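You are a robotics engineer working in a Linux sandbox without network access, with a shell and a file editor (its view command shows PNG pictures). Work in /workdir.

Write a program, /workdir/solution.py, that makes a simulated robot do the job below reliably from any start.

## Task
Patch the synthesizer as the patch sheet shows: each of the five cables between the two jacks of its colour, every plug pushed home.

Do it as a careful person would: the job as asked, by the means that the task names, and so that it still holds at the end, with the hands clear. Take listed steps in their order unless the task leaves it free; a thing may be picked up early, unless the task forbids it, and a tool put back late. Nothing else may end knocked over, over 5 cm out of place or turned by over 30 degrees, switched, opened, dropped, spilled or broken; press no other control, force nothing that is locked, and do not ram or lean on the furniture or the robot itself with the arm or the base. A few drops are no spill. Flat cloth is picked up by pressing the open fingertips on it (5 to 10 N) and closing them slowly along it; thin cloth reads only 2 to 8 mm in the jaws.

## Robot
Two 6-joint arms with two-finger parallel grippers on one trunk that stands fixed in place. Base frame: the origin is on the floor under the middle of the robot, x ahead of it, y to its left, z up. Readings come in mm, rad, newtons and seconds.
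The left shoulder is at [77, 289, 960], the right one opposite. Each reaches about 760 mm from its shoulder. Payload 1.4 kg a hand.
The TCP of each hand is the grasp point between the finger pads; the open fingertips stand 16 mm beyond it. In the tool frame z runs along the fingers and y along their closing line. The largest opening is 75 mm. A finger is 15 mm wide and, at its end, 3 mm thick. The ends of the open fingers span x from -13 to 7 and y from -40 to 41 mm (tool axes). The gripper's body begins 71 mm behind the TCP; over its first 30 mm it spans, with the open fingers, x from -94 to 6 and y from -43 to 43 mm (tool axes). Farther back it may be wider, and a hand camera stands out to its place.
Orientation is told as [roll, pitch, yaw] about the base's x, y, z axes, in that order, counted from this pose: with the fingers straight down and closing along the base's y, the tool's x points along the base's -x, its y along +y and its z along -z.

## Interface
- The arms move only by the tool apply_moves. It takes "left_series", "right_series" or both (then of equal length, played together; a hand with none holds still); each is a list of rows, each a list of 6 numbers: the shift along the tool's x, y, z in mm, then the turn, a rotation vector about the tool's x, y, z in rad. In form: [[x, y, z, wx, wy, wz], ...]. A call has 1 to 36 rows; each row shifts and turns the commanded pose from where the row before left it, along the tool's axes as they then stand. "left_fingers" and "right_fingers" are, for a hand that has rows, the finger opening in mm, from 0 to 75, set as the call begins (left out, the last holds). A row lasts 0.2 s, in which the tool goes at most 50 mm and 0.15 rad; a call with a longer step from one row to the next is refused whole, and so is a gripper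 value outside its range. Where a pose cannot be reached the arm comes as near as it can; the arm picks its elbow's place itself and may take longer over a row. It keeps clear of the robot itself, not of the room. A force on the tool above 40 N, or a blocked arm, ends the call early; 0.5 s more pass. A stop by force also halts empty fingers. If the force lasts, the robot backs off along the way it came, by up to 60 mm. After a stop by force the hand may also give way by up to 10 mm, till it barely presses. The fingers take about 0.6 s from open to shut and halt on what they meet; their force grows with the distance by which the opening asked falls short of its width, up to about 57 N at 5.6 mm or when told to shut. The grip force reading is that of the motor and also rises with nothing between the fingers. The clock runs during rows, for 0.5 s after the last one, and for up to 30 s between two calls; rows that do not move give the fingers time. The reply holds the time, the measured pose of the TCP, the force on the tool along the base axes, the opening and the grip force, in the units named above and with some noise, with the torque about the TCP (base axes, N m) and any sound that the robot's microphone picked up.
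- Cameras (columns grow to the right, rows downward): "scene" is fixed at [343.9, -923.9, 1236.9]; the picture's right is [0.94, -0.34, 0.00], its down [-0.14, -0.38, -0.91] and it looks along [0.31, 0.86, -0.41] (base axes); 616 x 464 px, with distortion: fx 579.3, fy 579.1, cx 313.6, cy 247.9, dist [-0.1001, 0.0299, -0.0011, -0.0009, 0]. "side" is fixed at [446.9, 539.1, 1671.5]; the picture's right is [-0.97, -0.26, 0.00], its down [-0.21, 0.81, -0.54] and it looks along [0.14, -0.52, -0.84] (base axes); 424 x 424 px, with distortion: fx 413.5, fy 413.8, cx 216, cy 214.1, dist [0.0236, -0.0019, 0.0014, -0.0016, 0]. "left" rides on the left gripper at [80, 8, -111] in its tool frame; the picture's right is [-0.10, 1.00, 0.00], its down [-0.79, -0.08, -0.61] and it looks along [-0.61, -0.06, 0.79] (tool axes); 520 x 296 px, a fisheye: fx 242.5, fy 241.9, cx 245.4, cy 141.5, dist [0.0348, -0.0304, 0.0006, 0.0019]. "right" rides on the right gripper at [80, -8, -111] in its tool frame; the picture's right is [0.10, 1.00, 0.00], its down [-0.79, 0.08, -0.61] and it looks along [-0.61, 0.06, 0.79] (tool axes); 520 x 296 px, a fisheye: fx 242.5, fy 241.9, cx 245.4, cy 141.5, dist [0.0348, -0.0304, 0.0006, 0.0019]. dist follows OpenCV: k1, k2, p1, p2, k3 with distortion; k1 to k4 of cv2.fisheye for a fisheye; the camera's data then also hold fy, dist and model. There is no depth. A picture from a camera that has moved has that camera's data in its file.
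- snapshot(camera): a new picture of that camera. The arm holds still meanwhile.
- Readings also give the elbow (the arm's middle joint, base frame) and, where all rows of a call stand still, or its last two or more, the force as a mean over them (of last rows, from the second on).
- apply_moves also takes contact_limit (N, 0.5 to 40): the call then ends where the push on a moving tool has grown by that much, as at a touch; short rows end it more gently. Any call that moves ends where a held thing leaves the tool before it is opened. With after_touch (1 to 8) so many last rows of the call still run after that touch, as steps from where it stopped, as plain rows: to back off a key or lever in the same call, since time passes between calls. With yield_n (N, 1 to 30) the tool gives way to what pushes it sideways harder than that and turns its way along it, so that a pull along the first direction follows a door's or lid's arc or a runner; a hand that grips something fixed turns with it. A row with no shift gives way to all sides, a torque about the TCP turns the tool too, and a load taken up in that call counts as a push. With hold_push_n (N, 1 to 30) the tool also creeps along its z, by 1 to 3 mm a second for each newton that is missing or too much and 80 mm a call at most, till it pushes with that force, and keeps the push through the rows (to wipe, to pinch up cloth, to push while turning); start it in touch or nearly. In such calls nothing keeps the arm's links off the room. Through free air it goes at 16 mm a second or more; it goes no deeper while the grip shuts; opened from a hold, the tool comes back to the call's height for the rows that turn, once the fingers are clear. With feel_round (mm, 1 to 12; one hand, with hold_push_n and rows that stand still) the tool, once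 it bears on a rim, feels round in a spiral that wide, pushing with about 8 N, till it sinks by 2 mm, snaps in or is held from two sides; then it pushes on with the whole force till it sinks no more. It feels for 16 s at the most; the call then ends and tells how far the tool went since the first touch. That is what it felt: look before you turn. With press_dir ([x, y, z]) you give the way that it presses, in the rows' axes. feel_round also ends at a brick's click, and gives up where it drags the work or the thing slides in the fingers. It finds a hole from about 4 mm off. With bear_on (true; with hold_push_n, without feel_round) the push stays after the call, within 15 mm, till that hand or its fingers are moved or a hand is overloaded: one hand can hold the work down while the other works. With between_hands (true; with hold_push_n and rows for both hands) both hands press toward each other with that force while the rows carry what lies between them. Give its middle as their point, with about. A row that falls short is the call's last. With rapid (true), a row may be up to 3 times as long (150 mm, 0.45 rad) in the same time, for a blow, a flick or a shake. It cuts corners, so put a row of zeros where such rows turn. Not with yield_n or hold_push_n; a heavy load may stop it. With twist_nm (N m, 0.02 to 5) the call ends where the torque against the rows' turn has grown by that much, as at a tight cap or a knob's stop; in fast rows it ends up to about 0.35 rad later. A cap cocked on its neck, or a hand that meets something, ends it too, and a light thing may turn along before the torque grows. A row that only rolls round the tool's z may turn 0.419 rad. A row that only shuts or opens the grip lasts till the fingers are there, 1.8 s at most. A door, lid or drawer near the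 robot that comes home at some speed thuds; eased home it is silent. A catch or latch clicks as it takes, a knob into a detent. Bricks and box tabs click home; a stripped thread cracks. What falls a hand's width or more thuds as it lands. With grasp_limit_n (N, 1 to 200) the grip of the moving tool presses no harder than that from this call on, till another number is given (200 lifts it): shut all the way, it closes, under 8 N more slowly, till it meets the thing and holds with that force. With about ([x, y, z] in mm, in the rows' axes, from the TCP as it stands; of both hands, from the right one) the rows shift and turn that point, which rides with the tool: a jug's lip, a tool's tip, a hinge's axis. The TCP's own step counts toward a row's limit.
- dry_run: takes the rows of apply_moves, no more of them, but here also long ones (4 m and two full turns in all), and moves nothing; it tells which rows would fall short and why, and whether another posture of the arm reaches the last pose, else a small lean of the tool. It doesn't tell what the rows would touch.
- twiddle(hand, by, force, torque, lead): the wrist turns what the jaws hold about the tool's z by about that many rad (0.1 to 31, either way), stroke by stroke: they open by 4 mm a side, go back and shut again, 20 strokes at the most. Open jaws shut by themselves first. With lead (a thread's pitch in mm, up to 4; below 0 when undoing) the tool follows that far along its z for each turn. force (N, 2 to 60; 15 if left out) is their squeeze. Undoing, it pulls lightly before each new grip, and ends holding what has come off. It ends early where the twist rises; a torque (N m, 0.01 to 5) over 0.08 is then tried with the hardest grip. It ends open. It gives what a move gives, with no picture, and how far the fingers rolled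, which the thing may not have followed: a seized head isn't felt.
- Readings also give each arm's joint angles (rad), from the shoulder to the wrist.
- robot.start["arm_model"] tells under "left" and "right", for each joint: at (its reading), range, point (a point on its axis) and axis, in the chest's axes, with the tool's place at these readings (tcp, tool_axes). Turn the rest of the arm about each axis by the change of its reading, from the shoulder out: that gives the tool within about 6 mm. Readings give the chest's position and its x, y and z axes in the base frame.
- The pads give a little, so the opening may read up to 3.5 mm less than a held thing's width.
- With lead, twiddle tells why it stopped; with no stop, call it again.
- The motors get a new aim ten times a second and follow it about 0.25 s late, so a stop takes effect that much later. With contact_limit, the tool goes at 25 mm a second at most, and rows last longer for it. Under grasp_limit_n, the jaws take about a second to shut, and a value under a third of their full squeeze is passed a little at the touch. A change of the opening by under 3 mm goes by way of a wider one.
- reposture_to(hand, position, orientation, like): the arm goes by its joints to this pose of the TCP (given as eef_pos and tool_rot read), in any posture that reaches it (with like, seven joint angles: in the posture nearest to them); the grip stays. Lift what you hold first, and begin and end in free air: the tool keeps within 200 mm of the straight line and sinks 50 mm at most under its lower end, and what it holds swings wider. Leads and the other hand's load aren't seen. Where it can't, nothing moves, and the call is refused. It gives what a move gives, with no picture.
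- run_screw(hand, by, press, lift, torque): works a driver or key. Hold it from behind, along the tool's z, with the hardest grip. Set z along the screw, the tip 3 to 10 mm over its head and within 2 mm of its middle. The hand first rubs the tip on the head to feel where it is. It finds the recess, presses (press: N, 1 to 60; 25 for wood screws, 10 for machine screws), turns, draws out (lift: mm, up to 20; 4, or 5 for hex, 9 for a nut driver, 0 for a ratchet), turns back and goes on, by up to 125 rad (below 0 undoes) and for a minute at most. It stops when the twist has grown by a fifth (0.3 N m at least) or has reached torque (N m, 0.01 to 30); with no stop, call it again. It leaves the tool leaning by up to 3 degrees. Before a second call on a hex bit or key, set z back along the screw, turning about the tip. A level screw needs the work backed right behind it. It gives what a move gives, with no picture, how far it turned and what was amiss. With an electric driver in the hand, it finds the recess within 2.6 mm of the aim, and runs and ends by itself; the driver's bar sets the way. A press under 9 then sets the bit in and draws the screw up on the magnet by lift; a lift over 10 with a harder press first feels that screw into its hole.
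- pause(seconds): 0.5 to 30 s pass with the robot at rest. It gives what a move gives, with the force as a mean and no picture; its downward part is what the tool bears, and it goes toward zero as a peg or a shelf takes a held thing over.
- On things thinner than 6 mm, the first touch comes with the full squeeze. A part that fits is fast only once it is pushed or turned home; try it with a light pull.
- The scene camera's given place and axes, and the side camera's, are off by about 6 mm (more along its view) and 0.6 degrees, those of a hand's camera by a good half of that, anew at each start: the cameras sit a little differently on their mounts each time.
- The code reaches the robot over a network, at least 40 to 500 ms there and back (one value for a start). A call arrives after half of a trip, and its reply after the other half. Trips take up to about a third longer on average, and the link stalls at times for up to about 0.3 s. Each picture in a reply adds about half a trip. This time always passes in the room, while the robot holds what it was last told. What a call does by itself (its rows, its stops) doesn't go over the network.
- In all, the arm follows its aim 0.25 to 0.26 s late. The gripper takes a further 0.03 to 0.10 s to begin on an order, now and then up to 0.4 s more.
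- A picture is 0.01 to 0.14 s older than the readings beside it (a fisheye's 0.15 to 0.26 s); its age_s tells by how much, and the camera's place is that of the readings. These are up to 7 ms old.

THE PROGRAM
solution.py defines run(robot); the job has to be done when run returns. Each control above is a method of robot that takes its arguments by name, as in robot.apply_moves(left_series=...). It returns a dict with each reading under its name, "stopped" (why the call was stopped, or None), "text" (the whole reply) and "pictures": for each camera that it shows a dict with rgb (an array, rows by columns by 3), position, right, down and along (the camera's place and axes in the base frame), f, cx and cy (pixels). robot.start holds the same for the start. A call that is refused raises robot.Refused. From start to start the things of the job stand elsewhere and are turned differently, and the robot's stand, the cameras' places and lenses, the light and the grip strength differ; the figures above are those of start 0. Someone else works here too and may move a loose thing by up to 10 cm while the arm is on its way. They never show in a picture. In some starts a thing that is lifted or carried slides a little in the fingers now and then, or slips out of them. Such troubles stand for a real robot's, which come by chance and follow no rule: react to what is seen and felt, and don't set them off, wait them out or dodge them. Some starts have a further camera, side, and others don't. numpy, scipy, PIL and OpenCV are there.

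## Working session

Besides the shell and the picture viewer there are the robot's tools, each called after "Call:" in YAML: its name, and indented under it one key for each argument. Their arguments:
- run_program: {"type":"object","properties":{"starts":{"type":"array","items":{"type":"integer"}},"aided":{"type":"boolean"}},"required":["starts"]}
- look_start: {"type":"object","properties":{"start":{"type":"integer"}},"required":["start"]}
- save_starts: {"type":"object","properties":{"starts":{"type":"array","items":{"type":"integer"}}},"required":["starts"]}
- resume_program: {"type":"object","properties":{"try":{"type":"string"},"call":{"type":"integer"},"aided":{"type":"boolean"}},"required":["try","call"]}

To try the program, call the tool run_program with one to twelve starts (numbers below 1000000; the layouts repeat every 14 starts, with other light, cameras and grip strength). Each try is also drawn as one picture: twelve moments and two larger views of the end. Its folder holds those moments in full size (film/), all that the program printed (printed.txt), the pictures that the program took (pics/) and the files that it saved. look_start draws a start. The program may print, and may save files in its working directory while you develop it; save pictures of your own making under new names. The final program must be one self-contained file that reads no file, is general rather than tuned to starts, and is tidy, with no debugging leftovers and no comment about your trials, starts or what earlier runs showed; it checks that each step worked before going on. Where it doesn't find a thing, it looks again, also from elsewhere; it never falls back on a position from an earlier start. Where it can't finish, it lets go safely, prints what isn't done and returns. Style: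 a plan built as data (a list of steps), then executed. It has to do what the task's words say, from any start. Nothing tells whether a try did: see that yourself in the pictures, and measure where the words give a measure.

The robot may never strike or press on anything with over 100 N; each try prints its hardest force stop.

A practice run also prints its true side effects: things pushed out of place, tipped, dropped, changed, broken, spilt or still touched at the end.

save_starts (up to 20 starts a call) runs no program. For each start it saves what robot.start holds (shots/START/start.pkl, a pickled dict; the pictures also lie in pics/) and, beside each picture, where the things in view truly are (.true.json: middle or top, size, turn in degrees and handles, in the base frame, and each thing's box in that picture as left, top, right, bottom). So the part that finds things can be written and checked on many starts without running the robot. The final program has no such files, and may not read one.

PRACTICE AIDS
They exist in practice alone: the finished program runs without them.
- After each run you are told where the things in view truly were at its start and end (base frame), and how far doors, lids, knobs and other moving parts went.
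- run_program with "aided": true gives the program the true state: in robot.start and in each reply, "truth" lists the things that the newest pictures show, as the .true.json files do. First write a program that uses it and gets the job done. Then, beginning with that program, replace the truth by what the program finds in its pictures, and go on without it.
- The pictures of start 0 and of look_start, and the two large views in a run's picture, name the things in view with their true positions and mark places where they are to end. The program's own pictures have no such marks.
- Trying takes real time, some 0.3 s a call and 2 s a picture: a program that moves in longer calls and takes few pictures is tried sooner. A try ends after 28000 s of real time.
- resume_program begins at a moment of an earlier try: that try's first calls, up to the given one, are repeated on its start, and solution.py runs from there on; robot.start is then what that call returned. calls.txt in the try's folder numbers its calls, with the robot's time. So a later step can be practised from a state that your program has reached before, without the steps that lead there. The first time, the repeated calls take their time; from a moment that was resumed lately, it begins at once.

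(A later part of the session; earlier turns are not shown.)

```bash
cd /workdir; cat src/f_plan.py
```

```text
# ---------------------------------------------------------------- grasps
# A plug's pose has its origin at the pin's tip and its z axis toward the cable. In a grasp its y axis is the
# closing line, and lean is the angle from the pin to the fingers (above 0 with the camera on the pin's side).

FINGERS_FROM = 24.  # from the pin's tip to where the fingers begin
STEEP = rad(60)
SEATING_LEANS = range(45, 81, 5)
AJAR, NARROW, WIDE = 17., 20., 28.
HANGING_LEG = 225.  # how far the pins hang below the middle of their cable
CABLE_DROP, CABLE_BEND = 321., 68.  # a cable that hangs from a plug: its straight part with the other plug, and its bend
DIRECT_REACH = 570.  # from a shoulder, seen from above: no direct grasp is possible beyond
SWING = .7  # the share of the angle to its cable by which a plug swings when it is let go
STAND_OFF = Pose([0, 0, -55])  # from where a hand comes to the pin that it is to hold
LANE = 70.  # how far apart the plugs of a cable are laid
FREE = np.array([[-100., -600.], [250., 600.]])  # the part of the table on which things may be laid (table frame)

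# How a plug may be let go (degrees): the rise of its cable's end, and the hand's roll about it.
LAY_POSTURES = [(0, 0), (-20, 0), (20, 0), (0, -20), (0, 20), (-35, 0), *itertools.product((30, 60), (0, -30, 30, -60, 60, -90, 90))]

Seat = namedtuple("Seat", "cost turn mouth")
Relay = namedtuple("Relay", "plug held helper")  # a plug in the air, its new hold, and the other hand's pose in its frame
Haul = namedtuple("Haul", "path lay other cost", defaults=[0])  # the path lays a hanging plug as other; then comes the held one


def cheapest(options, judge, most):
    """The least cost and its result, or None, for options that come with rising costs; judge gives an added cost and a result."""
    least, best = np.inf, None
    for cost, option in itertools.islice(options, most):
        if cost + 1 > least:
            break
        extra, result = judge(option) or (np.inf, None)
        if cost + extra < least:
            least, best = cost + extra, result
    log(f"    cheapest {least:.1f}")  # DEV
    return least, best


@functools.cache
def layings():
    """All places and headings in which a plug might be laid, from above in the panel frame."""
    x, y, turn = np.array(list(itertools.product(range(-83, 240, 20), range(-576, 577, 24), rad(range(-180, 180, 15))))).T
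    return np.c_[x, y], np.c_[np.cos(turn), np.sin(turn)]


def nearness(course, others):
    """For courses of points (points by courses by 2), how near each comes to any of the others."""
    if not len(others):
        return np.full(course.shape[1], 999.)
    return KDTree(others).query(course)[0].min(0)


def plug_pose(tip, back, roll=0.):
    """With no roll, the y axis is level and the x axis points down."""
    across = unit(np.cross(UP, back)) if abs(back[2]) < .999 else np.array([0., 1., 0.])
    across = rot(np.asarray(back) * roll) @ across
    return Pose(tip, np.array([np.cross(across, back), across, back]).T)


@functools.lru_cache(maxsize=1000)
def in_hand(lean, bite=PLUG_RADIUS):
    """A plug's pose in the tool frame when the fingertips reach past its axis by bite.

    A hold that is too flat for a jack leaves room for the other hand at the pin.
    """
    axes, side = rot([0, np.pi + lean, 0]), np.sign(lean)
    corners = finger_corners(1, 0)[0] @ axes
    begin = FINGERS_FROM + (5 + bite * np.tan(lean - np.pi / 2) if lean > rad(88) else 0)
    return Pose(axes @ [side * ((side * corners[:, 0]).max() - bite), 0, corners[:, 2].min() - begin], axes)


def pin_hold(lean, turn):
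    """The pose, in a plug's frame, of a hand that holds its pin with this lean, turned so far round it."""
    axes = rot([0, 0, turn]) @ rot([0, np.pi + lean, 0]).T
    inner_corner = finger_corners(1, 0)[0].min(0)
    return Pose(4 * heading(turn) + (PIN - 1) * UP - axes @ inner_corner, axes)


def swing(held, wanted):
    """The poses, in a plug's frame, through which an open hand goes from one hold to another."""
    leans = np.linspace(lean_of(held), lean_of(wanted), 5)[1:-1]
    return [held.inv(), *(in_hand(lean, 4).inv() for lean in leans), wanted.inv()]


def hands_clash(hand, pose, opening, other_pose, other_opening):
    """Whether the two hands get in each other's way so."""
    (mine, r, tips), (theirs, s, _) = (hand_shape(name, NARROW) for name in (hand, HANDS[hand == "left"]))
    gaps = cdist(pose @ mine, other_pose @ theirs) - r[:, None] - s
    hands = ((pose, opening), (other_pose, other_opening))
    for (first, width), (second, other_width) in (hands, hands[::-1]):
        edges = np.concatenate([np.linspace(*finger_corners(side, width)[:2], 20) for side in (-1, 1)])
        if inside_hand(second.inv() @ first @ edges, other_width, 2.5).any():
            return True
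    return gaps[~(tips[:, None] & tips)].min() < 14


def lean_of(held):
    return np.arctan2(-held.R[0, 2], -held.R[2, 2])


def squared(held):
    """The same hold with the plug lying flat between the jaws."""
    axes = rot([0, np.pi + lean_of(held), 0])
    return Pose(held @ (PIN * UP) - axes @ (PIN * UP), axes)


def fingertips(opening):
    return np.concatenate([finger_corners(side, opening)[0] for side in (-1, 1)])


def tips_at(point, axes):
    """The tool's pose with these axes that has the lowest part of the shut fingertips at this point."""
    tips = fingertips(0) @ axes.T
    return Pose(point - tips[tips[:, 2] < tips[:, 2].min() + .5].mean(0), axes)


class Touch:
    """A pose of a hand with its fingertips on the ground, or height above it."""

    def __init__(self, bench, arm, tool, opening, cost=0., height=0., away=UP):
        self.bench, self.arm, self.tool, self.opening = bench, arm, tool, opening
        self.cost, self.height, self.away = cost, height, away

    def hover(self, height=40.):
        """A pose to come from and to go back to, pitched as little as the wrist allows; or None."""
        outward = heading(azimuth(self.tool.p - SHOULDER[self.arm.hand]))
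        for pitch, way in itertools.product(rad([0, 6, 12, 18]), (-self.tool.R[:, 2], self.away, UP)):
            pose = Pose(self.tool.p + height * way, rot(pitch * np.cross(outward, UP)) @ self.tool.R)
            if (way[2] > .3 and self.bench.can_take(self.arm, pose, self.opening)
                    and min(self.bench.clearance(self.arm, pose, self.opening)) > 3):
                return pose
        return None


class Grasp(Touch):
    """A way for an arm to take a plug where it lies; the closing jaws turn the plug by skew.

    Where the plug is off the ground the fingers go deeper, by spare at most; the lower finger keeps nearer to it.
    """

    def __init__(self, bench, arm, plug, lean, roll=0., skew=0., spare=0.):
        self.plug, self.lean, self.roll, self.skew, self.spare, self.direct = plug, lean, roll, skew, spare, False
        self.point, back = plug.at(FINGERS_FROM + 5), rot([0, 0, skew]) @ plug.back
        pose = plug_pose(self.point - (FINGERS_FROM + 5) * back, back, roll + np.pi * (lean < 0))
        tool = pose @ in_hand(lean).inv()
        height = (tool @ fingertips(2 * PLUG_RADIUS))[:, 2].min() - min(bench.ground(self.point), plug.lowest())
        self.bite = PLUG_RADIUS + min(height, 0) / max(abs(pose.R[2, 0]), .3)
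        self.deeper = min(max(height, 0) / max(-tool.R[2, 2], .3), spare)
        self.held = in_hand(lean, round(self.bite, 1)).shifted([0, 0, -self.deeper])
        tool = (pose @ self.held.inv()).shifted(tool.R[:, 1] * np.clip(6 * tool.R[2, 1], -3, 3))
        super().__init__(bench, arm, tool, WIDE, 0., height + self.deeper * tool.R[2, 2], -np.sign(lean) * pose.R[:, 0])

    def again(self, plug):
        """The same grasp for a plug that lies a little differently."""
        grasp = Grasp(self.bench, self.arm, plug, self.lean, self.roll, self.skew, self.spare)
        grasp.opening, grasp.direct = self.opening, self.direct
        return grasp


class Planner(Sight):
    """Chooses how to take, lay down and put in plugs."""

    def snagged(self, touch):
        """Whether the closing fingertips would meet a seated plug or the edge of the mat."""
        tips = touch.tool @ np.concatenate([fingertips(opening) for opening in (6, 16, touch.opening)])
        give = 1 if self.ground(tips.mean(0)) < self.mat else 5
        return (box_distance(self.table.inv() @ tips, MAT + [[-1, -1, 0], [1, 1, -give]]).min() < 0
                or any(box_distance(self.panel.inv() @ tips, seated_box(jack)).min() < 0 for jack in self.seated))

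    def room_for(self, touch, spare=3.):
        """The hand's least clearance at this touch; below 0 if the arm cannot take it."""
        arm = touch.arm
        if not self.can_take(arm, touch.tool, touch.opening, spare):
            return -1
        on_case = self.ground(touch.tool @ [0, 0, 16]) > self.mat
        tips, rest = self.clearance(arm, touch.tool.shifted(10.5 * on_case * UP), touch.opening)
        room = min(3 * tips - 6, rest - 5)
        return room if room < 0 or not self.snagged(touch) and touch.hover() else -1

    # -- seating

    def seat_for(self, arm, held, jack, turns=rad(np.arange(-82.5, 83, 7.5)), slants=(0,), shunned=()):
        """The plug's best pose at the jack's mouth for this hold, if possible not with a shunned turn; or None."""
        place, front, seats = self.panel @ jack_place(jack), azimuth(self.panel.R[:, 0]), []
        for slant, turn in itertools.product(slants, turns):
            mouth = Pose(place, rot([0, 0, front + turn]) @ rot([0, slant, 0]))
            home, entered, high = (mouth.shifted(h * UP) @ held.inv() for h in (HOME, ENTERED, 40))
            if self.can_take(arm, home, NARROW, 10, .1) and self.can_take(arm, high, NARROW, 5, .05):
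                tips, rest = self.clearance(arm, entered, NARROW)
                if tips > 1.5 and rest > 1:
                    cost = abs(turn) + .7 * abs(arm.joints(home)[4]) + 8 / min(rest + 4, 25) + 5 / min(tips, 9)
                    seats.append(Seat(cost + 30 * abs(slant), turn, mouth))
        return min(seats, key=lambda seat: seat.cost + sum(abs(seat.turn - turn) < .3 for turn in shunned), default=None)

    def seating_costs(self, jack):
        """What it costs to put a plug into this jack, for each hand and lean (degrees) that can; more with no lean to spare."""
        seats = {(hand, lean): self.seat_for(arm, in_hand(rad(lean)), jack)
                 for hand, arm in self.arms.items() for lean in (*SEATING_LEANS, 85)}
        return {(hand, lean): seat.cost + 2 * abs(rad(lean) - STEEP) + 2.5 * (lean > 75)
                + 1.2 * (not seats[hand, lean + 5]) + .8 * (not seats[hand, min(lean + 10, 85)])
                for (hand, lean), seat in seats.items() if seat and lean in SEATING_LEANS}

    # -- taking a plug

    def choose_grasp(self, plug, seating, clutter, failed, hands=HANDS):
        """The best way to take a plug that is unlike the failed ones, or None. A direct grasp can go into the jack as it is."""
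        flat, options, best = max(1 - 1.5 * abs(plug.back[2]), 0), [], None
        failed = [grasp for grasp in failed if norm(grasp.plug.middle - plug.middle) < 20]
        rolls = range(-45, 46, 5) if flat > .5 else range(-180, 180, 15)
        leans = [*SEATING_LEANS, *range(90, 141, 10), *range(-40, -141, -10)]
        for hand, lean, roll, skew in itertools.product(hands, leans, rolls, range(-36, 37, 12)):
            if norm(plug.middle - SHOULDER[hand]) < 800:
                anew = 8 + abs(abs(lean) - 80) / 60 + 3 * (lean < 0) + 3 * all(key[0] != hand for key in seating)
                cost = seating.get((hand, lean), anew) + abs(roll) * flat / 40 + abs(skew) / 15
                options.append((cost, hand, lean, roll, skew))
        for cost, hand, lean, roll, skew in sorted(options):
            if best and cost > best.cost:
                break
            arm, deepest = self.arms[hand], None
            for spare, (opening, extra) in itertools.product((7, 2, -2), ((WIDE, 0), (NARROW, 1.5))):
                grasp = Grasp(self, arm, plug, rad(lean), rad(roll), rad(skew), spare)
                grasp.opening, deepest = opening + abs(skew) / 6, deepest or grasp
                bite = grasp.bite + min(spare, 0)
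                grasp.direct = (hand, lean) in seating and bite > 3.5
                grasp.cost = cost + .7 * (PLUG_RADIUS - bite) + 4 * ((hand, lean) in seating and not grasp.direct)
                alike = sum(other.arm is arm and norm(other.tool.minus(grasp.tool)[3:]) < .45 for other in failed)
                grasp.cost += extra + (deepest.deeper - grasp.deeper) / 6 + 2 * alike ** 2
                if grasp is deepest and (best and grasp.cost > best.cost or not self.can_take(arm, grasp.tool, opening)):
                    break
                room = self.room_for(grasp) if bite > .8 and not (best and grasp.cost > best.cost) else -1
                if room >= 0:
                    in_the_way = min(inside_hand(grasp.tool.inv() @ clutter, grasp.opening, 2.5).sum(), 30)
                    stretch = max(14 - inverse(hand, grasp.tool)[1], 0)
                    in_loops = max(-5 - self.off_loops(arm, grasp.tool, grasp.opening), 0)
                    grasp.cost += in_the_way / 6 + 12 / (min(room, 20) + 3) - .5 + stretch / 8 + in_loops / 15
                    best = grasp if best is None or grasp.cost < best.cost else best
        if best:
            best.cost += 3 * len(failed)
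            log(f"grasp {best.arm.hand} lean {np.degrees(best.lean):.0f} roll {np.degrees(best.roll):.0f} skew {np.degrees(best.skew):.0f} bite {best.bite:.1f} direct {best.direct} cost {best.cost:.1f} room {self.room_for(best):.1f} open {best.opening} deeper {best.deeper:.1f} clutter {inside_hand(best.tool.inv() @ clutter, best.opening, 2.5).sum()}/{len(clutter)}")  # DEV
        return best

    # -- a new grip in the air

    def free_in_air(self, arm, pose):
        """Whether the arm takes this pose at ease, with the hand well clear of everything."""
        return (self.can_take(arm, pose, WIDE, 15, .12) and min(self.clearance(arm, pose, WIDE)) > 25
                and self.off_loops(arm, pose, WIDE) > 5)

    def choose_relay(self, arm, held, seating, start, goal, anchor):
        """The cost and the way (or None) for the other hand to hold a plug by its pin while this one takes a better hold.

        The plug is on its way from start to goal; anchor is where its other end is seated.
        """
        leans = {lean: cost for (hand, lean), cost in seating.items() if hand == arm.hand}
        if not leans or lean_of(held) < 0:
            return np.inf, None
        helper, side, wanted = self.other(arm), 1 if arm.hand == "right" else -1, in_hand(rad(min(leans, key=leans.get)), 8)
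        tools, options = swing(held, wanted), []
        holds = [pin_hold(rad(lean), -side * rad(turn)) for turn in range(90, 181, 15) for lean in (135, 150, 120)]
        holds = [hold for hold in holds if not hands_clash(arm.hand, tools[0], 11, hold, AJAR)
< truncated lines 262-291 >
...   """Places that are given from above in the panel frame, in the table frame."""
        moved = self.table.inv() @ self.panel
        return places @ moved.R[:2, :2].T + moved.p[:2]

    def footing(self, middles, backs):
        """What it costs to lay plugs so, for the edges near them; and which of them lie on the panel."""
        body = middles + np.array([-12, 12])[:, None, None] * backs
        case = box_distance(body, CASE[:, :2])
        mat, free = (box_distance(self.on_table(body), box) for box in (MAT[:, :2], FREE))
        on_panel = ((case < -12) & (body[..., 0] < KNOBS[0, 0] - 12)).all(0)
        beside = ((case > 24) & (abs(mat) > 19) & (free < 0)).all(0)
        cost = 60 / np.maximum(case.min(0) - 20, 1) + 20 / np.maximum(-free.max(0), 1)
        return np.where(on_panel, 0, np.where(beside, cost, np.inf)), on_panel

    def laid(self, costs, middles, backs):
        """Plugs that lie so, each with its cost, the cheapest first."""
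        for i in np.argsort(costs)[:np.isfinite(costs).sum()]:
            point = self.panel @ [*middles[i], 0]
            yield costs[i], Plug([*point[:2], self.ground(point) + PLUG_RADIUS], self.panel.R @ [*backs[i], 0])

    def stages(self, plug, goal, others, anchor):
        """Places to set this plug down on its way to the goal, clear of the others; anchor is where its other end is seated.

        Each comes as the plug that is set down and the plug as it lies once it has swung toward its cable.
        """
        middles, backs = layings()
        start, goal, tail = self.from_above([plug.middle, goal, plug.at(190) if anchor is None else anchor])
        costs, on_panel = self.footing(middles, backs)
        costs[cdist(middles, self.from_above(list(SHOULDER.values()))).min(1) > DIRECT_REACH + 60] = np.inf
        on_nut = nearness(middles + np.array([-10, 0, 10])[:, None, None] * backs, JACK_PLACES[:, :2]) < 17
        costs += np.where(on_panel & on_nut, np.inf, 4 * on_panel)
        costs += norm(middles - start) / 150 + norm(middles - goal) / 200
        bearing = np.arctan2(*backs.T[::-1])
        strain = wrap(np.arctan2(*(tail - middles).T[::-1]) - bearing)
        costs += 1.2 * abs(strain)
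        span = norm(middles + 64 * backs - tail)
        if anchor is None:
            costs += np.maximum(span - 200, 0) / 50
        else:
            costs += np.where(span > 235, np.inf, abs(span - 175) / 40)
        for jack in self.seated:
            if norm(jack_place(jack)[:2] - tail) > 1:
                box = loop_box(jack)[:, :2]
                costs += (1 if box_crossed(box, start, goal) else 3) * box_crossed(box, start, middles)
        course = middles + np.array([-20, 20, 70])[:, None, None] * backs
        costs += np.maximum(65 - nearness(course, self.from_above(others)), 0) / 10
        bearing = bearing + SWING * strain
        swung = self.laid(costs, middles, np.c_[np.cos(bearing), np.sin(bearing)])
        return ((cost, (put, lying)) for (cost, put), (_, lying) in zip(self.laid(costs, middles, backs), swung))

    def direct_take(self, plug, seating, skews):
        """The cost and the grasp with which a plug that lies so, give or take these skews, goes straight into its jack."""
        for (hand, lean), cost in sorted(seating.items(), key=lambda item: item[1]):
            if norm((plug.middle - SHOULDER[hand])[:2]) < DIRECT_REACH:
                takes = (Grasp(self, self.arms[hand], plug, rad(lean), 0, skew) for skew in skews)
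                if all(self.room_for(take) > 4 and self.off_loops(take.arm, take.tool, WIDE) > -5 for take in takes):
                    return cost - min(seating.values()), Grasp(self, self.arms[hand], plug, rad(lean))
        return None

    def within_grasp(self, plug, hands):
        """Whether one of these hands can easily take a plug that lies so, if only to lay it down elsewhere."""
        grasps = (Grasp(self, self.arms[hand], plug, rad(lean)) for hand in hands for lean in (90, 105, 120))
        return any(self.room_for(grasp, 15) > 12 and self.off_loops(grasp.arm, grasp.tool, WIDE) > -5 for grasp in grasps)

    def lay_as(self, arm, lean, plug, postures):
        """The cost and the grasp in which a plug that is held with this lean is laid so, flat if that can be."""
        for rise, roll in rad(postures):
            lift = max(MIDDLE * np.sin(rise) + PIN_RADIUS, (MIDDLE - PLUG_LENGTH) * np.sin(rise) + 3, PLUG_RADIUS) - PLUG_RADIUS
            lay = Grasp(self, arm, Plug(plug.middle + lift * UP, plug.back + np.tan(rise) * UP), lean, roll)
            if self.room_for(lay) > 12 and self.off_loops(arm, lay.tool, WIDE) > -5:
                return 2 * abs(rise) + 2 * abs(roll), lay
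        return None

    def choose_lay(self, arm, lean, seating, stages):
        """The cost and the grasp (or None) in which to lay down a plug that is held with this lean, for a better grasp."""
        def judge(stage):
            put, lying = stage
            take = self.direct_take(lying, seating, (0,))
            handy = take or self.within_grasp(lying, {hand for hand, _ in seating})
            lay = handy and self.lay_as(arm, lean, put, LAY_POSTURES)
            if not lay:
                return None
            tolerant = take and self.direct_take(lying, seating, (0, -.25, .25))
            return lay[0] + (tolerant[0] if tolerant else take[0] + 2.5 if take else 6), lay[1]

        cost, lay = cheapest(stages, judge, 1500)
        if lay: log("stage", told(self, lay), f"cost {cost:.1f}")  # DEV
        return cost, lay

    # -- laying a whole cable out

    def lanes(self, goal, others, staying, panel_is_free):
        """Places to lay a cable out in a U, as a plug midway between its two; its way to the goal should miss what is staying."""
        middles, backs = layings()
        aside, goal = LANE / 2 * backs @ [[0, 1], [-1, 0]], self.from_above(goal)
        (costs, on_panel), (more, also) = (self.footing(middles + side * aside, backs) for side in (-1, 1))
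        course = np.array([middles + ahead * backs + side * aside for ahead in (-24, 20, 60, 100, 140, 170) for side in (-1, 1)])
        from_case, room = box_distance(course, CASE[:, :2]), nearness(course, self.from_above(others))
        clear = np.where(on_panel & also, panel_is_free & (from_case.max(0) < 0) & (course[..., 0].max(0) < KNOBS[0, 0]),
                         (from_case.min(0) > 15) & (box_distance(self.on_table(course), FREE).max(0) < 0)
                         & (abs(middles[:, 1]) > CASE[1, 1] + LANE))
        costs += more + norm(middles - goal) / 100 + 8 * on_panel + np.maximum(70 - room, 0) / 15
        costs += 10 * (nearness(np.linspace(middles, np.tile(goal, (len(middles), 1)), 20), self.from_above(staying)) < 25)
        return self.laid(np.where(clear & (room > 35), costs, np.inf), middles, backs)

    def lane_plugs(self, lane, seating):
        """The two plugs of a lane and what it will cost to take them; or None."""
        plugs, total = [], 0
        for side in (-1, 1):
            point = lane.middle + side * LANE / 2 * np.cross(UP, lane.back)
            plug = Plug([*point[:2], self.ground(point) + PLUG_RADIUS], lane.back)
            take = self.direct_take(plug, seating, (0, -.2, .2))
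            if not take and not self.within_grasp(plug, HANDS):
                return None
            plugs.append(plug)
            total += min(take[0] / 2, 1.5) if take else 2
        return total, plugs

    def hemmed_in(self, plug):
        """Whether a plug lies on the synthesizer, or before or behind it."""
        return abs(self.from_above(plug.middle)[1]) < CASE[1, 1] + 20

    def lies_behind(self, plug):
        return self.hemmed_in(plug) and self.from_above(plug.middle)[0] > CASE[1, 0]

    def hang_over(self, arm, held, like, points):
        """Poses, turned little from this one, in which the pin at the far end of the held plug's cable hangs at these points."""
        outward = heading(azimuth(points[0] - SHOULDER[arm.hand]))
        for pitch, yaw in sorted(itertools.product((0, .2, .4, .6, .8, 1, -.3), (0, -.3, .3, -.6, .6)), key=norm):
            axes = rot(pitch * np.cross(outward, UP)) @ rot(yaw * UP) @ like.R
            back = axes @ held.R[:, 2]
            half = np.arccos(-back[2]) / 2
            fall = CABLE_BEND * (np.sin(half) * unit(back * [1, 1, 0]) - np.cos(half) * UP) - CABLE_DROP * UP
            poses = [Pose(point - fall - axes @ (held @ [0, 0, PLUG_LENGTH]), axes) for point in points]
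            if all(self.can_take(arm, pose, 12, 6, .06) for pose in poses):
                return poses
        return None

    def choose_haul(self, arm, held, seating, lanes):
        """How to lay out a cable that hangs from its held plug; or None."""
        def judge(lane):
            cost, plugs = self.lane_plugs(lane, seating) or (0, [])
            for plug, other in itertools.permutations(plugs, 2):
                lay = self.lay_as(arm, lean_of(held), plug, LAY_POSTURES)
                points = [other.tip + ahead * lane.back + rise * UP
                          for ahead, rise in ((0, 90), (0, 25), (0, -10), (35, -45), (85, -95), (135, -145))]
                path = lay and self.hang_over(arm, held, lay[1].tool, points)
                if path:
                    return cost + lay[0], Haul(path, lay[1], other)
            return None

        cost, haul = cheapest(lanes, judge, 1500)
        if haul: log("haul", told(self, haul.lay), "other", self.from_above(haul.other.middle), f"cost {cost:.1f}")  # DEV
        return haul and haul._replace(cost=cost)

    # -- taking a cable

    def pinch_at(self, arm, point, tangent):
        """The best way to close the fingertips on a cable on the mat, or None."""
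        point, best = np.r_[point[:2], self.mat], None
        for turn in rad(np.arange(-60, 61, 7.5)):
            yaw = azimuth(point - SHOULDER[arm.hand]) + turn
            skew = np.arcsin(abs(np.cross(heading(yaw), tangent)[2]))
            for tilt in rad(np.arange(12, 57, 4)) if skew < rad(42) else ():
                touch = Touch(self, arm, tips_at(point, tool_axes(yaw, tilt)), WIDE)
                room = self.room_for(touch, 6)
                if room >= 3:
                    touch.cost = 2 * skew + tilt + 12 / (min(room, 20) + 3)
                    best = touch if best is None or touch.cost < best.cost else best
                    break
        return best

    def choose_pinch(self, points, tangents, off_middle):
        """The best way to take a cable near its middle, or None."""
        pinches = []
        for i, arm in itertools.product(np.flatnonzero(off_middle < 22), self.arms.values()):
            pinch = self.pinch_at(arm, points[i], tangents[i])
            if pinch:
                pinch.cost += off_middle[i] / 10
                pinches.append(pinch)
        best = min(pinches, key=lambda pinch: pinch.cost, default=None)
        if best:  # DEV
            log(f"pinch {best.arm.hand} at {self.panel.inv() @ best.tool @ [6, 0, 16]} tilt {np.degrees(np.arccos(-best.tool.R[2, 2])):.0f} yaw {np.degrees(azimuth(best.tool.R[:, 2])):.0f} cost {best.cost:.1f} room {self.room_for(best):.0f}")  # DEV
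        return best

    def choose_drag(self, points, off_middle):
        """Touches along which a fingertip, set down inside the bend of a cable, draws it nearer; or None."""
        options = []
        for i, arm, turn, length in itertools.product(np.flatnonzero(off_middle < 40), self.arms.values(),
                                                      rad(np.arange(-75, 76, 15)), (70, 100, 130)):
            shoulder, inward = SHOULDER[arm.hand], points[norm(points - points[i]) < 50].mean(0) - points[i]
            way = heading(azimuth(shoulder - points[i]) + turn)
            start, end = (np.r_[(points[i] + ahead * way)[:2], self.mat] for ahead in (-14, length))
            room = box_distance(self.panel.inv() @ np.linspace(start, end, 6), CASE).min()
            if (norm(points - start).min() > 11 and unit(inward) @ way < -.3 and room > 45
                    and box_distance((self.table.inv() @ end)[:2], MAT[:, :2]) < -30 and norm(start - shoulder) < 755):
                cost = off_middle[i] / 15 + norm(start - shoulder) / 30 + norm(end - shoulder) / 20 + 150 / room + length / 60
                options.append((cost, arm, start, end))
        for _, arm, start, end in sorted(options, key=lambda option: option[0])[:120]:
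            outward = azimuth(start - SHOULDER[arm.hand])
            ways = itertools.product(rad([0, -15, 15]), rad(range(15, 66, 5)), rad(range(-80, 81, 20)))
            hooks = (tool_axes(outward + turn, tilt) @ rot([0, 0, roll])
                     for turn, tilt, roll in sorted(ways, key=lambda way: abs(way[0]) + way[1] + abs(way[2])))
            hooks = (axes for axes in hooks if self.room_for(Touch(self, arm, tips_at(start, axes), 0), 4) >= 0)
            for axes, upright in itertools.product(itertools.islice(hooks, 8), (.3, 0, .5)):
                path = [Touch(self, arm, tips_at(start + share * (end - start),
                                                 rot(share * upright * np.cross(UP, heading(outward))) @ axes), 0)
                        for share in np.linspace(0, 1, 16)]
                if all(self.room_for(touch) >= 0 for touch in path):
                    log(f"drag {arm.hand} from {self.panel.inv() @ start} to {self.panel.inv() @ end} tilt {np.degrees(np.arccos(-axes[2, 2])):.0f} roll {np.degrees(np.arcsin(axes[2, 1])):.0f} upright {upright}")  # DEV
                    return path
        return None

    def choose_lane(self, pinch, seating, lanes):
        """The plugs of a cable that hangs from this pinch as they will lie, and poses that lay it out; or None."""
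        arm, tilt = pinch.arm, np.arccos(-pinch.tool.R[2, 2])

        def judge(lane):
            cost, plugs = self.lane_plugs(lane, seating) or (0, [])
            first = lane.tip - PLUG_RADIUS * UP
            for turn, more in itertools.product(rad([90, -90, 75, -75, 60, -60, 45, -45]), (0, .2, .4)) if plugs else ():
                outward = heading(azimuth(first - SHOULDER[arm.hand]))
                axes = rot(more * np.cross(outward, UP)) @ tool_axes(azimuth(lane.back) + turn, tilt)
                path = [tips_at(first + ahead * lane.back + (HANGING_LEG - ahead) * UP, axes) for ahead in range(-20, 190, 25)]
                path.append(path[-1].shifted(20 * lane.back - 8 * UP))
                if (all(self.can_take(arm, pose, WIDE) and min(self.clearance(arm, pose, WIDE)) > 12 for pose in path[::-1])
                        and Touch(self, arm, path[-1], WIDE).hover()):
                    return cost + 3 * abs(np.cos(turn)) + 2 * more, (plugs, path)
            return None

        _, lane = cheapest(lanes, judge, 1500)
        if lane: log("lane", [self.from_above(p.middle) for p in lane[0]], f"heading {np.degrees(azimuth(lane[0][0].back @ self.panel.R)):.0f} yaw {np.degrees(azimuth(lane[1][0].R[:, 2])):.0f}")  # DEV
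        return lane
```

```bash
cd /workdir; sed -n 260,293p src/f_plan.py; sed -n 1,400p src/g_work.py
```

```text
        holds = [pin_hold(rad(lean), -side * rad(turn)) for turn in range(90, 181, 15) for lean in (135, 150, 120)]
        holds = [hold for hold in holds if not hands_clash(arm.hand, tools[0], 11, hold, AJAR)
                 and not any(hands_clash(arm.hand, tool, NARROW, hold, 3) for tool in tools)]
        tail, most = (start + 40 * UP, 370) if anchor is None else (anchor + 60 * UP, 250)
        places = self.panel @ np.array(list(itertools.product(range(-220, 21, 40), range(-280, 281, 40), range(120, 281, 40))))
        for place in places[(norm(places - tail) < most + 50) & (norm(places - SHOULDER[helper.hand]) < 680)] if holds else ():
            overhang = max(TABLE[0, 0] + 35 - (self.table.inv() @ place)[0], 0)
            outward, detour = azimuth(place - SHOULDER[arm.hand]), norm(place - start) + norm(place - goal) + 3 * overhang
            for yaw, tilt, roll in itertools.product(rad(range(-30, 46, 15)), rad((30, 50, 70)), rad((40, 65, 90))):
                options.append((detour / 150 + abs(yaw) / 2, (place, outward + side * yaw, tilt, side * roll)))

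        def judge(option):
            place, yaw, tilt, roll = option
            plug = Pose(place, tool_axes(yaw, tilt) @ rot([0, 0, roll])) @ tools[2].inv()
            cable, ends = np.linspace(plug @ [0, 0, PLUG_LENGTH + 25], tail, 20), [plug @ tools[0], plug @ tools[-1]]
            if norm(cable[0] - tail) > most or not all(self.free_in_air(arm, tool) for tool in ends):
                return None
            for rank, hold in enumerate(plug @ hold for hold in holds):
                if (self.free_in_air(helper, hold) and self.free_in_air(helper, hold @ STAND_OFF)
                        and all(self.links_apart(helper, helper.joints(hold), arm.joints(tool)) > 10 for tool in ends)):
                    fouled = sum(inside_hand(tool.inv() @ cable, 0, 12).sum() for tool in (*ends, hold))
                    return fouled / 2 + rank / 10 + max(norm(cable[0] - tail) - 230, 0) / 50, Relay(plug, wanted, holds[rank])
            return None

        cost, relay = cheapest(sorted(options, key=lambda option: option[0]), judge, 6000)
        if relay: log("relay", arm.hand, "at", self.panel.inv() @ relay.plug.p, "back", relay.plug.R[:, 2] @ self.panel.R, f"to {np.degrees(lean_of(wanted)):.0f} helper lean {np.degrees(np.arccos(-relay.helper.R[2, 2])):.0f} turn {np.degrees(azimuth(relay.helper.R[:, 2])):.0f} q", *[np.degrees(a.joints(relay.plug @ t)).round() for a, t in ((arm, tools[0]), (arm, tools[-1]), (helper, relay.helper))], f"cost {cost:.1f} of {len(holds)}")  # DEV
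        return cost, relay

    # -- laying a plug down

    def on_table(self, places):
        """Places that are given from above in the panel frame, in the table frame."""
        moved = self.table.inv() @ self.panel
        return places @ moved.R[:2, :2].T + moved.p[:2]


# ---------------------------------------------------------------- the work

# Places round the synthesizer to look at for loose plugs (table frame).
ZONES = np.array([[-30, 280, -45], [-30, -280, -45], [175, -20, -45], [0, 0, 10], [-105, 0, -45],
                  [130, 260, -45], [130, -260, -45], [-30, 480, -45], [-30, -480, -45]])
# Where a sheet that stands behind the mat has its drawing.
SHEET = np.array([[400 + z / 2, y, z] for y in range(-240, 241, 60) for z in (20, 100, 180)])
HANGING = 470.  # how high a plug is lifted for its whole cable to hang
SURE_BITE = 2.3  # how far past a plug's axis the fingertips should reach
GENTLE_GRIP = 10  # newtons, for closing the jaws on the ground
UNSEEN, MISSING = 3., 99.  # what a plug's distance from home is taken to be if it cannot be seen, and if it is gone
# How a held plug may differ from what is expected: shifts along its axes, then its axis toward its x and y.
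HOLD_SPREAD = np.array([3, 2.5, 5, .15, .03])
AIM = np.array([-.7, .5, 0])  # where the pin is set down: from the jack's middle away from the hand, and toward the other arm
SLANTS = rad([0, -2, 2, -4, 4, -6, 6])  # how far from upright a plug may be put in
RUBS = (3.3, 5., 6.5)  # the circles in which it is then rubbed round

Way = namedtuple("Way", "cost grasp relay lay", defaults=[None] * 3)


def differs(eyes, spot, views):
    """From 0 to 1, how much a look from these eyes adds to the earlier looks at the spot."""
    angles = [np.arccos(np.clip(unit(eyes - spot) @ unit(view.pose.p - spot), -1, 1)) for view in views]
    return np.min([np.ones(len(eyes))] + [(angle / rad(45)) ** 2 for angle in angles], 0)


class Patcher(Planner):
    """Finds, takes and seats plugs."""

    def __init__(self, robot):
        super().__init__(robot)
        self.patch, self.order = {}, []  # the two jacks of each colour, and the order of the colours
        self.behind = set()  # the cables that are still to be brought out from behind the synthesizer
        self.lying = {colour: [] for colour in COLOURS}  # where loose plugs were last seen
        self.staged = {colour: [] for colour in COLOURS}  # where each cable's next plug has been laid so far
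        self.failed = {colour: [] for colour in COLOURS}  # the grasps that have failed since each cable was last taken
        self.strewn = {}  # points along each cable that has not been touched yet
        self.home, self.doubted = set(), Counter()  # the jacks whose plugs are home, and how often that was doubted
        self.suspects = set()  # the jacks whose plugs had been home, and may have come out
        self.checked = False  # whether all plugs have been looked at since the last was touched
        self.held, self.spread = None, None  # the held plug's pose in the tool frame, and how unsure that is
        self.setbacks, self.moves = Counter(), Counter()  # for each colour: failed steps, and times it was laid anew
        self.strained = False  # whether the last push took more force than a plug needs
        self.dragged = False  # whether the last thing done to a whole cable was to drag it

    # -- finding

    def look_at(self, spot, views):
        """Add a picture of a spot on the table to these views, from a new direction."""
        earlier = [view for view in views if self.in_sight(view, spot[None])[0] and norm(view.pose.p - spot) < FARTHEST_LOOK]

        def worth(eyes, jacks):
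            steepness = np.minimum(unit(eyes - spot)[:, 2] / .7, 1) ** 2
            return differs(eyes, spot, earlier) * steepness * (1 + np.minimum(jacks, 6) / 8) / np.maximum(norm(eyes - spot), 230)

        view = self.view_from_best(self.arms.values(), spot, worth)
        if view:
            views.append(view)

    def sheet_views(self):
        """Pictures in which the patch sheet may show: from the fixed cameras, then from the hands."""
        for arm in self.arms.values():
            self.park(arm)
        yield from map(self.picture, self.fixed)
        for y, arm in itertools.product((0, 100, -100, 200, -200), self.arms.values()):
            poses = [self.panel @ Pose([x, y, z], tool_axes(rad(yaw), rad(tilt))) for x, z, yaw, tilt in itertools.product(
                (40, -40, -120), (130, 200), range(-60, 61, 10), (45, 60, 75))]
            poses = [pose for pose in poses if self.can_take(arm, pose, 12, 10, .1) and min(self.clearance(arm, pose, 12)) > 40]
            poses.sort(key=lambda pose: -in_open_view(arm.lens, arm.lens.project(self.table @ SHEET, pose @ arm.camera), 8).sum())
            self.park(self.other(arm))
            path = poses and self.route(arm, poses[0], 12)
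            if path:
                arm.play(path, rest=2)
                yield self.picture(arm.hand)

    def read_sheet(self, views):
        """The two jacks of each colour."""
        patch = next(filter(None, map(read_drawing, itertools.chain(views, self.sheet_views()))), None)
        if patch is None:
            raise Trouble("the patch sheet cannot be read")
        return patch

    def survey(self):
        views = []
        for spot in self.table @ ZONES[[0, 2, 1]]:
            for _ in range(2):
                self.look_at(spot, views)
        for colour in COLOURS:
            self.lying[colour] = self.loose_plugs(views, colour)
            self.strewn[colour] = self.cable_on_mat(views, colour, 1)[0]
            check_lying(self, colour, self.lying[colour])  # DEV
        for colour in COLOURS:
            if not self.lying[colour]:
                with contextlib.suppress(Trouble):
                    self.locate(colour)
        return views

    def locate(self, colour):
        """Look for a colour's loose plugs: where they were last seen, then all round. Gives the pictures."""
        spots, views = list(self.table @ ZONES), []
        if self.lying[colour]:
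            last = np.mean([plug.middle for plug in self.lying[colour]], 0)
            spots = [last] + sorted(spots, key=lambda spot: norm(spot - last))
        for spot in spots:
            for _ in range(2):
                self.look_at(spot, views)
            plugs = self.loose_plugs(views[-6:], colour)
            if plugs and (plugs[-1].evidence < 1.25 or len(plugs) == 1 and self.anchor(colour) is None):
                self.look_at(plugs[-1].middle, views)
                plugs = self.loose_plugs(views[-6:], colour)
            plugs = [plug for plug in plugs if plug.evidence > 1.1]
            check_lying(self, colour, plugs)  # DEV
            if plugs:
                self.lying[colour] = plugs
                return views[-6:]
        raise Trouble(f"no loose {colour} plug is in sight")

    def trace(self, colour, views):
        """Points along a loose cable, its direction at each, and about how far each is from its middle."""
        ends = [plug.middle for plug in self.lying[colour]]
        for least in (1, 2):
            points, tangents = self.cable_on_mat(views, colour, least)
            from_ends = cdist(points, ends).min(1)
            if least == 1 and len(points):
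                for _ in range(2):
                    self.look_at(points[from_ends.argmax()], views)
        log("trace", len(points), len(points) and (from_ends.max(), self.panel.inv() @ points[from_ends.argmax()]))  # DEV
        return points, tangents, max(from_ends.max(initial=0), 150) - from_ends

    def anchor(self, colour):
        """Where a plug of this colour is seated, or None."""
        return next((self.panel @ jack_place(jack) for jack in self.seated if self.seated[jack] == colour), None)

    def litter(self, colours):
        """Points on the loose plugs and cables of these colours."""
        points = [plug.at(s) for colour in colours for plug in self.lying[colour] for s in range(0, 200, 30)]
        return np.reshape(points + [point for colour in colours for point in self.strewn.get(colour, ())], (-1, 3))

    def stages_for(self, colour, jack, plug):
        """The places to lay this plug on its way to the jack."""
        own = [other.at(s) for other in self.lying[colour] for s in (0, 30) if norm(other.middle - plug.middle) > 45]
        others = np.vstack([self.litter(set(COLOURS) - {colour}), *own, *self.staged[colour]])
        return self.stages(plug, self.panel @ jack_place(jack), others, self.anchor(colour))

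    def lanes_for(self, colour, panel_too=False):
        """The places to lay out the cable of this colour."""
        goal = self.panel @ np.mean([jack_place(jack) for jack in self.patch[colour]], 0)
        later = self.order[self.order.index(colour) + 1:]
        return self.lanes(goal, self.litter(set(COLOURS) - {colour}), self.litter(later), panel_too)

    # -- taking and laying down

    def refit(self, grasp, colour):
        """The grasp, corrected by a look from the hand that hovers over the plug."""
        before = grasp.plug
        view = self.picture(grasp.arm.hand)
        view.doubt, view.spread = .3, 0

        sight = unit(before.middle - view.pose.p)
        known = UP if grasp.height < 1.5 and sight[2] < -.45 else 1.5 * sight  # one picture tells nothing of distance

        def prior(plug):
            shift = plug.middle - before.middle
            return np.r_[shift / 3, shift @ known, (plug.back - before.back) / [.15, .15, .05]]

        windows = [self.loose_window(view, colour, before.middle)]
        plug = fit_plug(windows, before, prior)
        evidence = plug_evidence(windows, plug)
        log(f"refit by {plug.middle - before.middle} turn {np.degrees(wrap(azimuth(plug.back) - azimuth(before.back))):.0f} evidence {evidence:.2f} {windows[0].agreement(plug)}")  # DEV
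        if evidence < -.4:
            raise Trouble("the plug is no longer where it was seen")
        refitted = grasp.again(plug)
        fits = evidence > .3 and self.can_take(grasp.arm, refitted.tool, grasp.opening, 0, 0) and refitted.hover()
        return refitted if fits and not self.snagged(refitted) else grasp

    def set_down(self, touch, force):
        """Bring the hand from its hover to a touch. Gives the shift that the command needs there."""
        arm, hover = touch.arm, touch.hover()
        near = touch.tool.nudged(.2 * hover.minus(touch.tool))
        arm.line(near, step=10, rest=2)
        trim = .7 * (near.p - arm.pose.p) * [1, 1, 0]
        if arm.joints(touch.tool.shifted(trim - 2 * UP), 0, 0) is None:
            trim = np.zeros(3)
        target = touch.tool.shifted(trim)
        if touch.height < 1.5:
            target = arm.pressing(target.shifted(-2 * UP), [0, 0, 16], force)
        with contextlib.suppress(Trouble):
            arm.line(target, step=4, rest=2)
            high = (arm.pose.p - touch.tool.p)[2]
            if high > 3 and arm.force[2] < 4:
                arm.line(target.shifted(-min(high, 6) * UP), step=3, rest=2)
        log("set down off by", arm.pose.minus(touch.tool) * [1, 1, 1, 57, 57, 57])  # DEV
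        return trim

    def take(self, grasp, colour):
        """Pick a plug up."""
        arm, plug = grasp.arm, grasp.plug
        self.failed[colour].append(grasp)
        self.park(self.other(arm))
        self.travel(arm, grasp.hover(), fingers=grasp.opening)
        grasp = self.refit(grasp, colour)
        self.set_down(grasp, 3)
        self.holder, self.trail = arm, [grasp.hover()]
        self.held, self.spread = grasp.held, HOLD_SPREAD * (1 + grasp.deeper / 13)
        arm.grip(0, GENTLE_GRIP)
        if not 7 < arm.opening < 14:
            opening = arm.opening
            self.let_go(arm, grasp.opening, grasp.hover())
            raise Trouble(f"the plug's body is not in the jaws (they read {opening:.1f} mm)")
        self.lying[colour] = [other for other in self.lying[colour] if other is not plug] or [plug]
        self.strewn.pop(colour, None)
        arm.line(grasp.hover(), step=15, rest=2, grasp_limit_n=FULL_GRIP)
        check_hand(self, arm, colour, grasp.held)  # DEV
        self.check_grip()
        self.failed[colour] = []

    def check_grip(self):
        if not 7 < self.holder.opening < 14:
            raise Trouble("the plug has slipped")

    def let_go(self, arm, opening, backoff):
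        opening = min(max(opening, arm.opening + 6), 75)
        try:
            arm.grip(opening)
        except Trouble:
            arm.grip(opening)
        self.holder = self.held = None
        arm.line(backoff, step=12)

    def carry(self, colour, place, target):
        """Take the held plug to a pose over a place; over the top of the standing cables if its own has to span the panel."""
        arm, anchor = self.holder, self.anchor(colour)
        self.park(self.other(arm))
        if anchor is not None and self.ground(place) > self.mat and norm(anchor - place) > 2 * PITCH < norm(target.p - arm.pose.p):
            for pose in (arm.pose, target):
                way = (pose.p - anchor) * [1, 1, 0]
                high = Pose(anchor + way * min(1, 190 / norm(way)) + 215 * UP, pose.R)
                self.travel(arm, self.raised(arm, high, 0, 12), load=self.held.p)
                film(self)  # DEV
        self.travel(arm, target, load=self.held.p)
        self.check_grip()

    def lay(self, lay, colour):
        """Lay the held plug down."""
        self.carry(colour, lay.point, lay.hover())
        self.set_down(lay, 1)
        self.let_go(lay.arm, NARROW, lay.hover())
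        self.lying[colour] = [lay.plug]
        film(self)  # DEV

    def take_pin(self, helper, pinch, back):
        """Close the other hand on the pin of the held plug, drawing back along it while the jaws meet the body."""
        for step in (-3.5, 0, 3.5, 7):
            helper.approach(pinch.shifted(-step * back), -pinch.R[:, 2], 1.5)
            helper.grip(0)
            log("PIN", step, helper.opening)  # DEV
            if helper.opening < 6:
                break
            helper.grip(AJAR)
        if not .7 < helper.opening < 6:
            raise Trouble("the other hand does not get hold of the pin")

    def take_back(self, arm, plug, relay):
        """Close the hand on a plug that the other has by its pin; wider and deeper if the plug has swung aside."""
        for deeper in (0, 5, 10):
            tool = relay.held.inv() @ Pose([0, 0, deeper])
            if deeper:
                arm.grip(NARROW)
                arm.line(plug @ tool @ Pose([0, 0, -25]), step=10)
                arm.grip(next((wide for wide in (52, 40, 30) if not hands_clash(arm.hand, tool, wide, relay.helper, 3)), NARROW))
            arm.approach(plug @ tool, -plug.R[:, 0], 1.5)
            film(self, self.holder)  # DEV
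            arm.grip(0)
            if 7 < arm.opening < 14:
                self.holder, self.trail = arm, [arm.aim]
                self.held, self.spread = relay.held.shifted([0, 0, -deeper / 2]), HOLD_SPREAD * (1 + deeper / 10)
                return

    def change_hold(self, relay, colour):
        """Take a new hold of the plug in the air, while the other hand has its pin."""
        arm, helper, hold = self.holder, self.other(self.holder), relay.helper
        self.carry(colour, relay.plug.p, relay.plug @ self.held.inv())
        plug = arm.pose @ self.held
        self.travel(helper, plug @ hold @ STAND_OFF, fingers=AJAR)
        try:
            self.take_pin(helper, plug @ hold, plug.R[:, 2])
            film(self, helper); check_hand(self, arm, colour, self.held)  # DEV
            tools, self.holder = swing(self.held, relay.held), helper
            arm.grip(NARROW)
            plug = Pose(helper.pose @ hold.inv().p, helper.pose.R @ hold.R.T)
            arm.follow([plug @ tool for tool in tools[1:-1]], 10)
            self.take_back(arm, plug, relay)
        finally:
            idle = self.other(self.holder)
            idle.grip(NARROW)
            idle.line(idle.pose @ STAND_OFF, step=12)
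        check_hand(self, arm, colour, self.held)  # DEV
        self.check_grip()

    def bring_along(self, haul, colour):
        """Lift the held plug till its cable hangs, and lay the cable out, its other plug first."""
        arm = self.holder
        self.travel(arm, self.raised(arm, arm.pose, self.mat + HANGING - arm.pose.p[2], 12))
        film(self)  # DEV
        self.travel(arm, haul.path[0])
        self.check_grip()
        self.lying[colour] = [haul.other]
        arm.line(haul.path[1], step=15, rest=8)
        film(self)  # DEV
        arm.follow(haul.path[2:], 15)
        self.trail = [arm.aim]
        film(self)  # DEV
        self.lay(haul.lay, colour)
        self.lying[colour].append(haul.other)

    def holds_cable(self, arm, colour):
        """Whether the jaws feel a cable, or the hand's camera sees it right at the fingertips."""
        if arm.opening > .6:
            return True
        view = self.picture(arm.hand)
        spots = arm.pose @ np.array(list(itertools.product(range(-4, 9, 2), range(-6, 7, 2), range(14, 24, 2))))
        log("holds", view.sample(view.colour(colour), view.project(spots)).mean())  # DEV
        return view.sample(view.colour(colour), view.project(spots)).mean() > .1

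    def lay_by_the_middle(self, pinch, lane, colour):
        """Lift a loose cable by its middle and lay it out where its plugs are easy to take."""
        arm, (plugs, path) = pinch.arm, lane
        self.park(self.other(arm))
        self.travel(arm, pinch.hover(), fingers=pinch.opening)
        self.set_down(pinch, 6)
        film(self, arm)  # DEV
        arm.grip(0)
        self.holder, self.trail = arm, [pinch.hover()]
        self.strewn.pop(colour, None)
        arm.line(pinch.hover(), step=10, rest=2)
        for pose in (pinch.tool, path[0]):
            self.travel(arm, self.raised(arm, pose, HANGING_LEG + 100 + self.mat - pose.p[2], 0))
            film(self)  # DEV
            if not self.holds_cable(arm, colour):
                self.holder = None
                raise Trouble("the cable does not hang from the fingertips")
        self.lying[colour] = plugs
        arm.line(path[0], step=15, rest=12)
        film(self)  # DEV
        arm.follow(path[1:], 15, rest=2)
        film(self)  # DEV
        self.let_go(arm, WIDE, Touch(self, arm, path[-1], WIDE).hover())
        film(self)  # DEV

    def drag(self, path):
        """Slide the shut fingertips over the mat, and a cable with them."""
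        arm = path[0].arm
        self.park(self.other(arm))
        self.travel(arm, path[0].hover(), fingers=0)
        trim = self.set_down(path[0], 2)
        film(self, arm)  # DEV
        arm.play([arm.pressing(touch.tool.shifted(trim - 2 * UP), [0, 0, 16], 2) for touch in path[1:]], rest=2)
        film(self, arm)  # DEV
        arm.line(path[-1].hover(), step=8)

    def move_by_cable(self, colour, seating, views, panel_too):
        """Lay a loose cable out by its middle, or else draw it nearer. Tells whether either could be done."""
        points, tangents, off_middle = self.trace(colour, views)
        pinch, drag = self.choose_pinch(points, tangents, off_middle), None
        lane = pinch and self.choose_lane(pinch, seating, self.lanes_for(colour, panel_too))
        if not pinch or pinch.cost > 2.4 - self.setbacks[colour] / 5 and not self.dragged:
            drag = self.choose_drag(points, off_middle)
        self.dragged = bool(drag)
        if drag:
            self.drag(drag)
        elif lane:
            self.lay_by_the_middle(pinch, lane, colour)
            self.moves[colour] += 1
            self.failed[colour] = []
        return bool(drag or lane)

    def lay_out(self, colour, seating, views, panel_too=False):
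        """Take a step toward laying a loose cable out where its plugs are easy to take. Tells whether there was one."""
        ways = []
        for plug, hand in itertools.product(self.lying[colour], HANDS):
            grasp = self.choose_grasp(plug, {}, self.clutter(views, plug), self.failed[colour], [hand])
            haul = grasp and self.choose_haul(grasp.arm, grasp.held, seating, self.lanes_for(colour, panel_too))
            ways += [(grasp, haul)] if haul else []
        grasp, haul = min(ways, key=lambda way: way[0].cost + way[1].cost / 2, default=(None, None))
        sure = haul and grasp.bite > SURE_BITE and self.setbacks[colour] % 3 < 2 and len(self.failed[colour]) < 3
        if not sure and self.move_by_cable(colour, seating, views, panel_too):
            return True
        if haul:
            self.take(grasp, colour)
            self.bring_along(haul, colour)
            self.moves[colour] += 1
        return bool(haul)

    def bring_out(self, colour, jack):
        """One try at getting a cable out from behind the synthesizer; the bare panel may serve to pass it from hand to hand.

        Tells whether it lies beside the synthesizer, or has to wait for room there.
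        """
```

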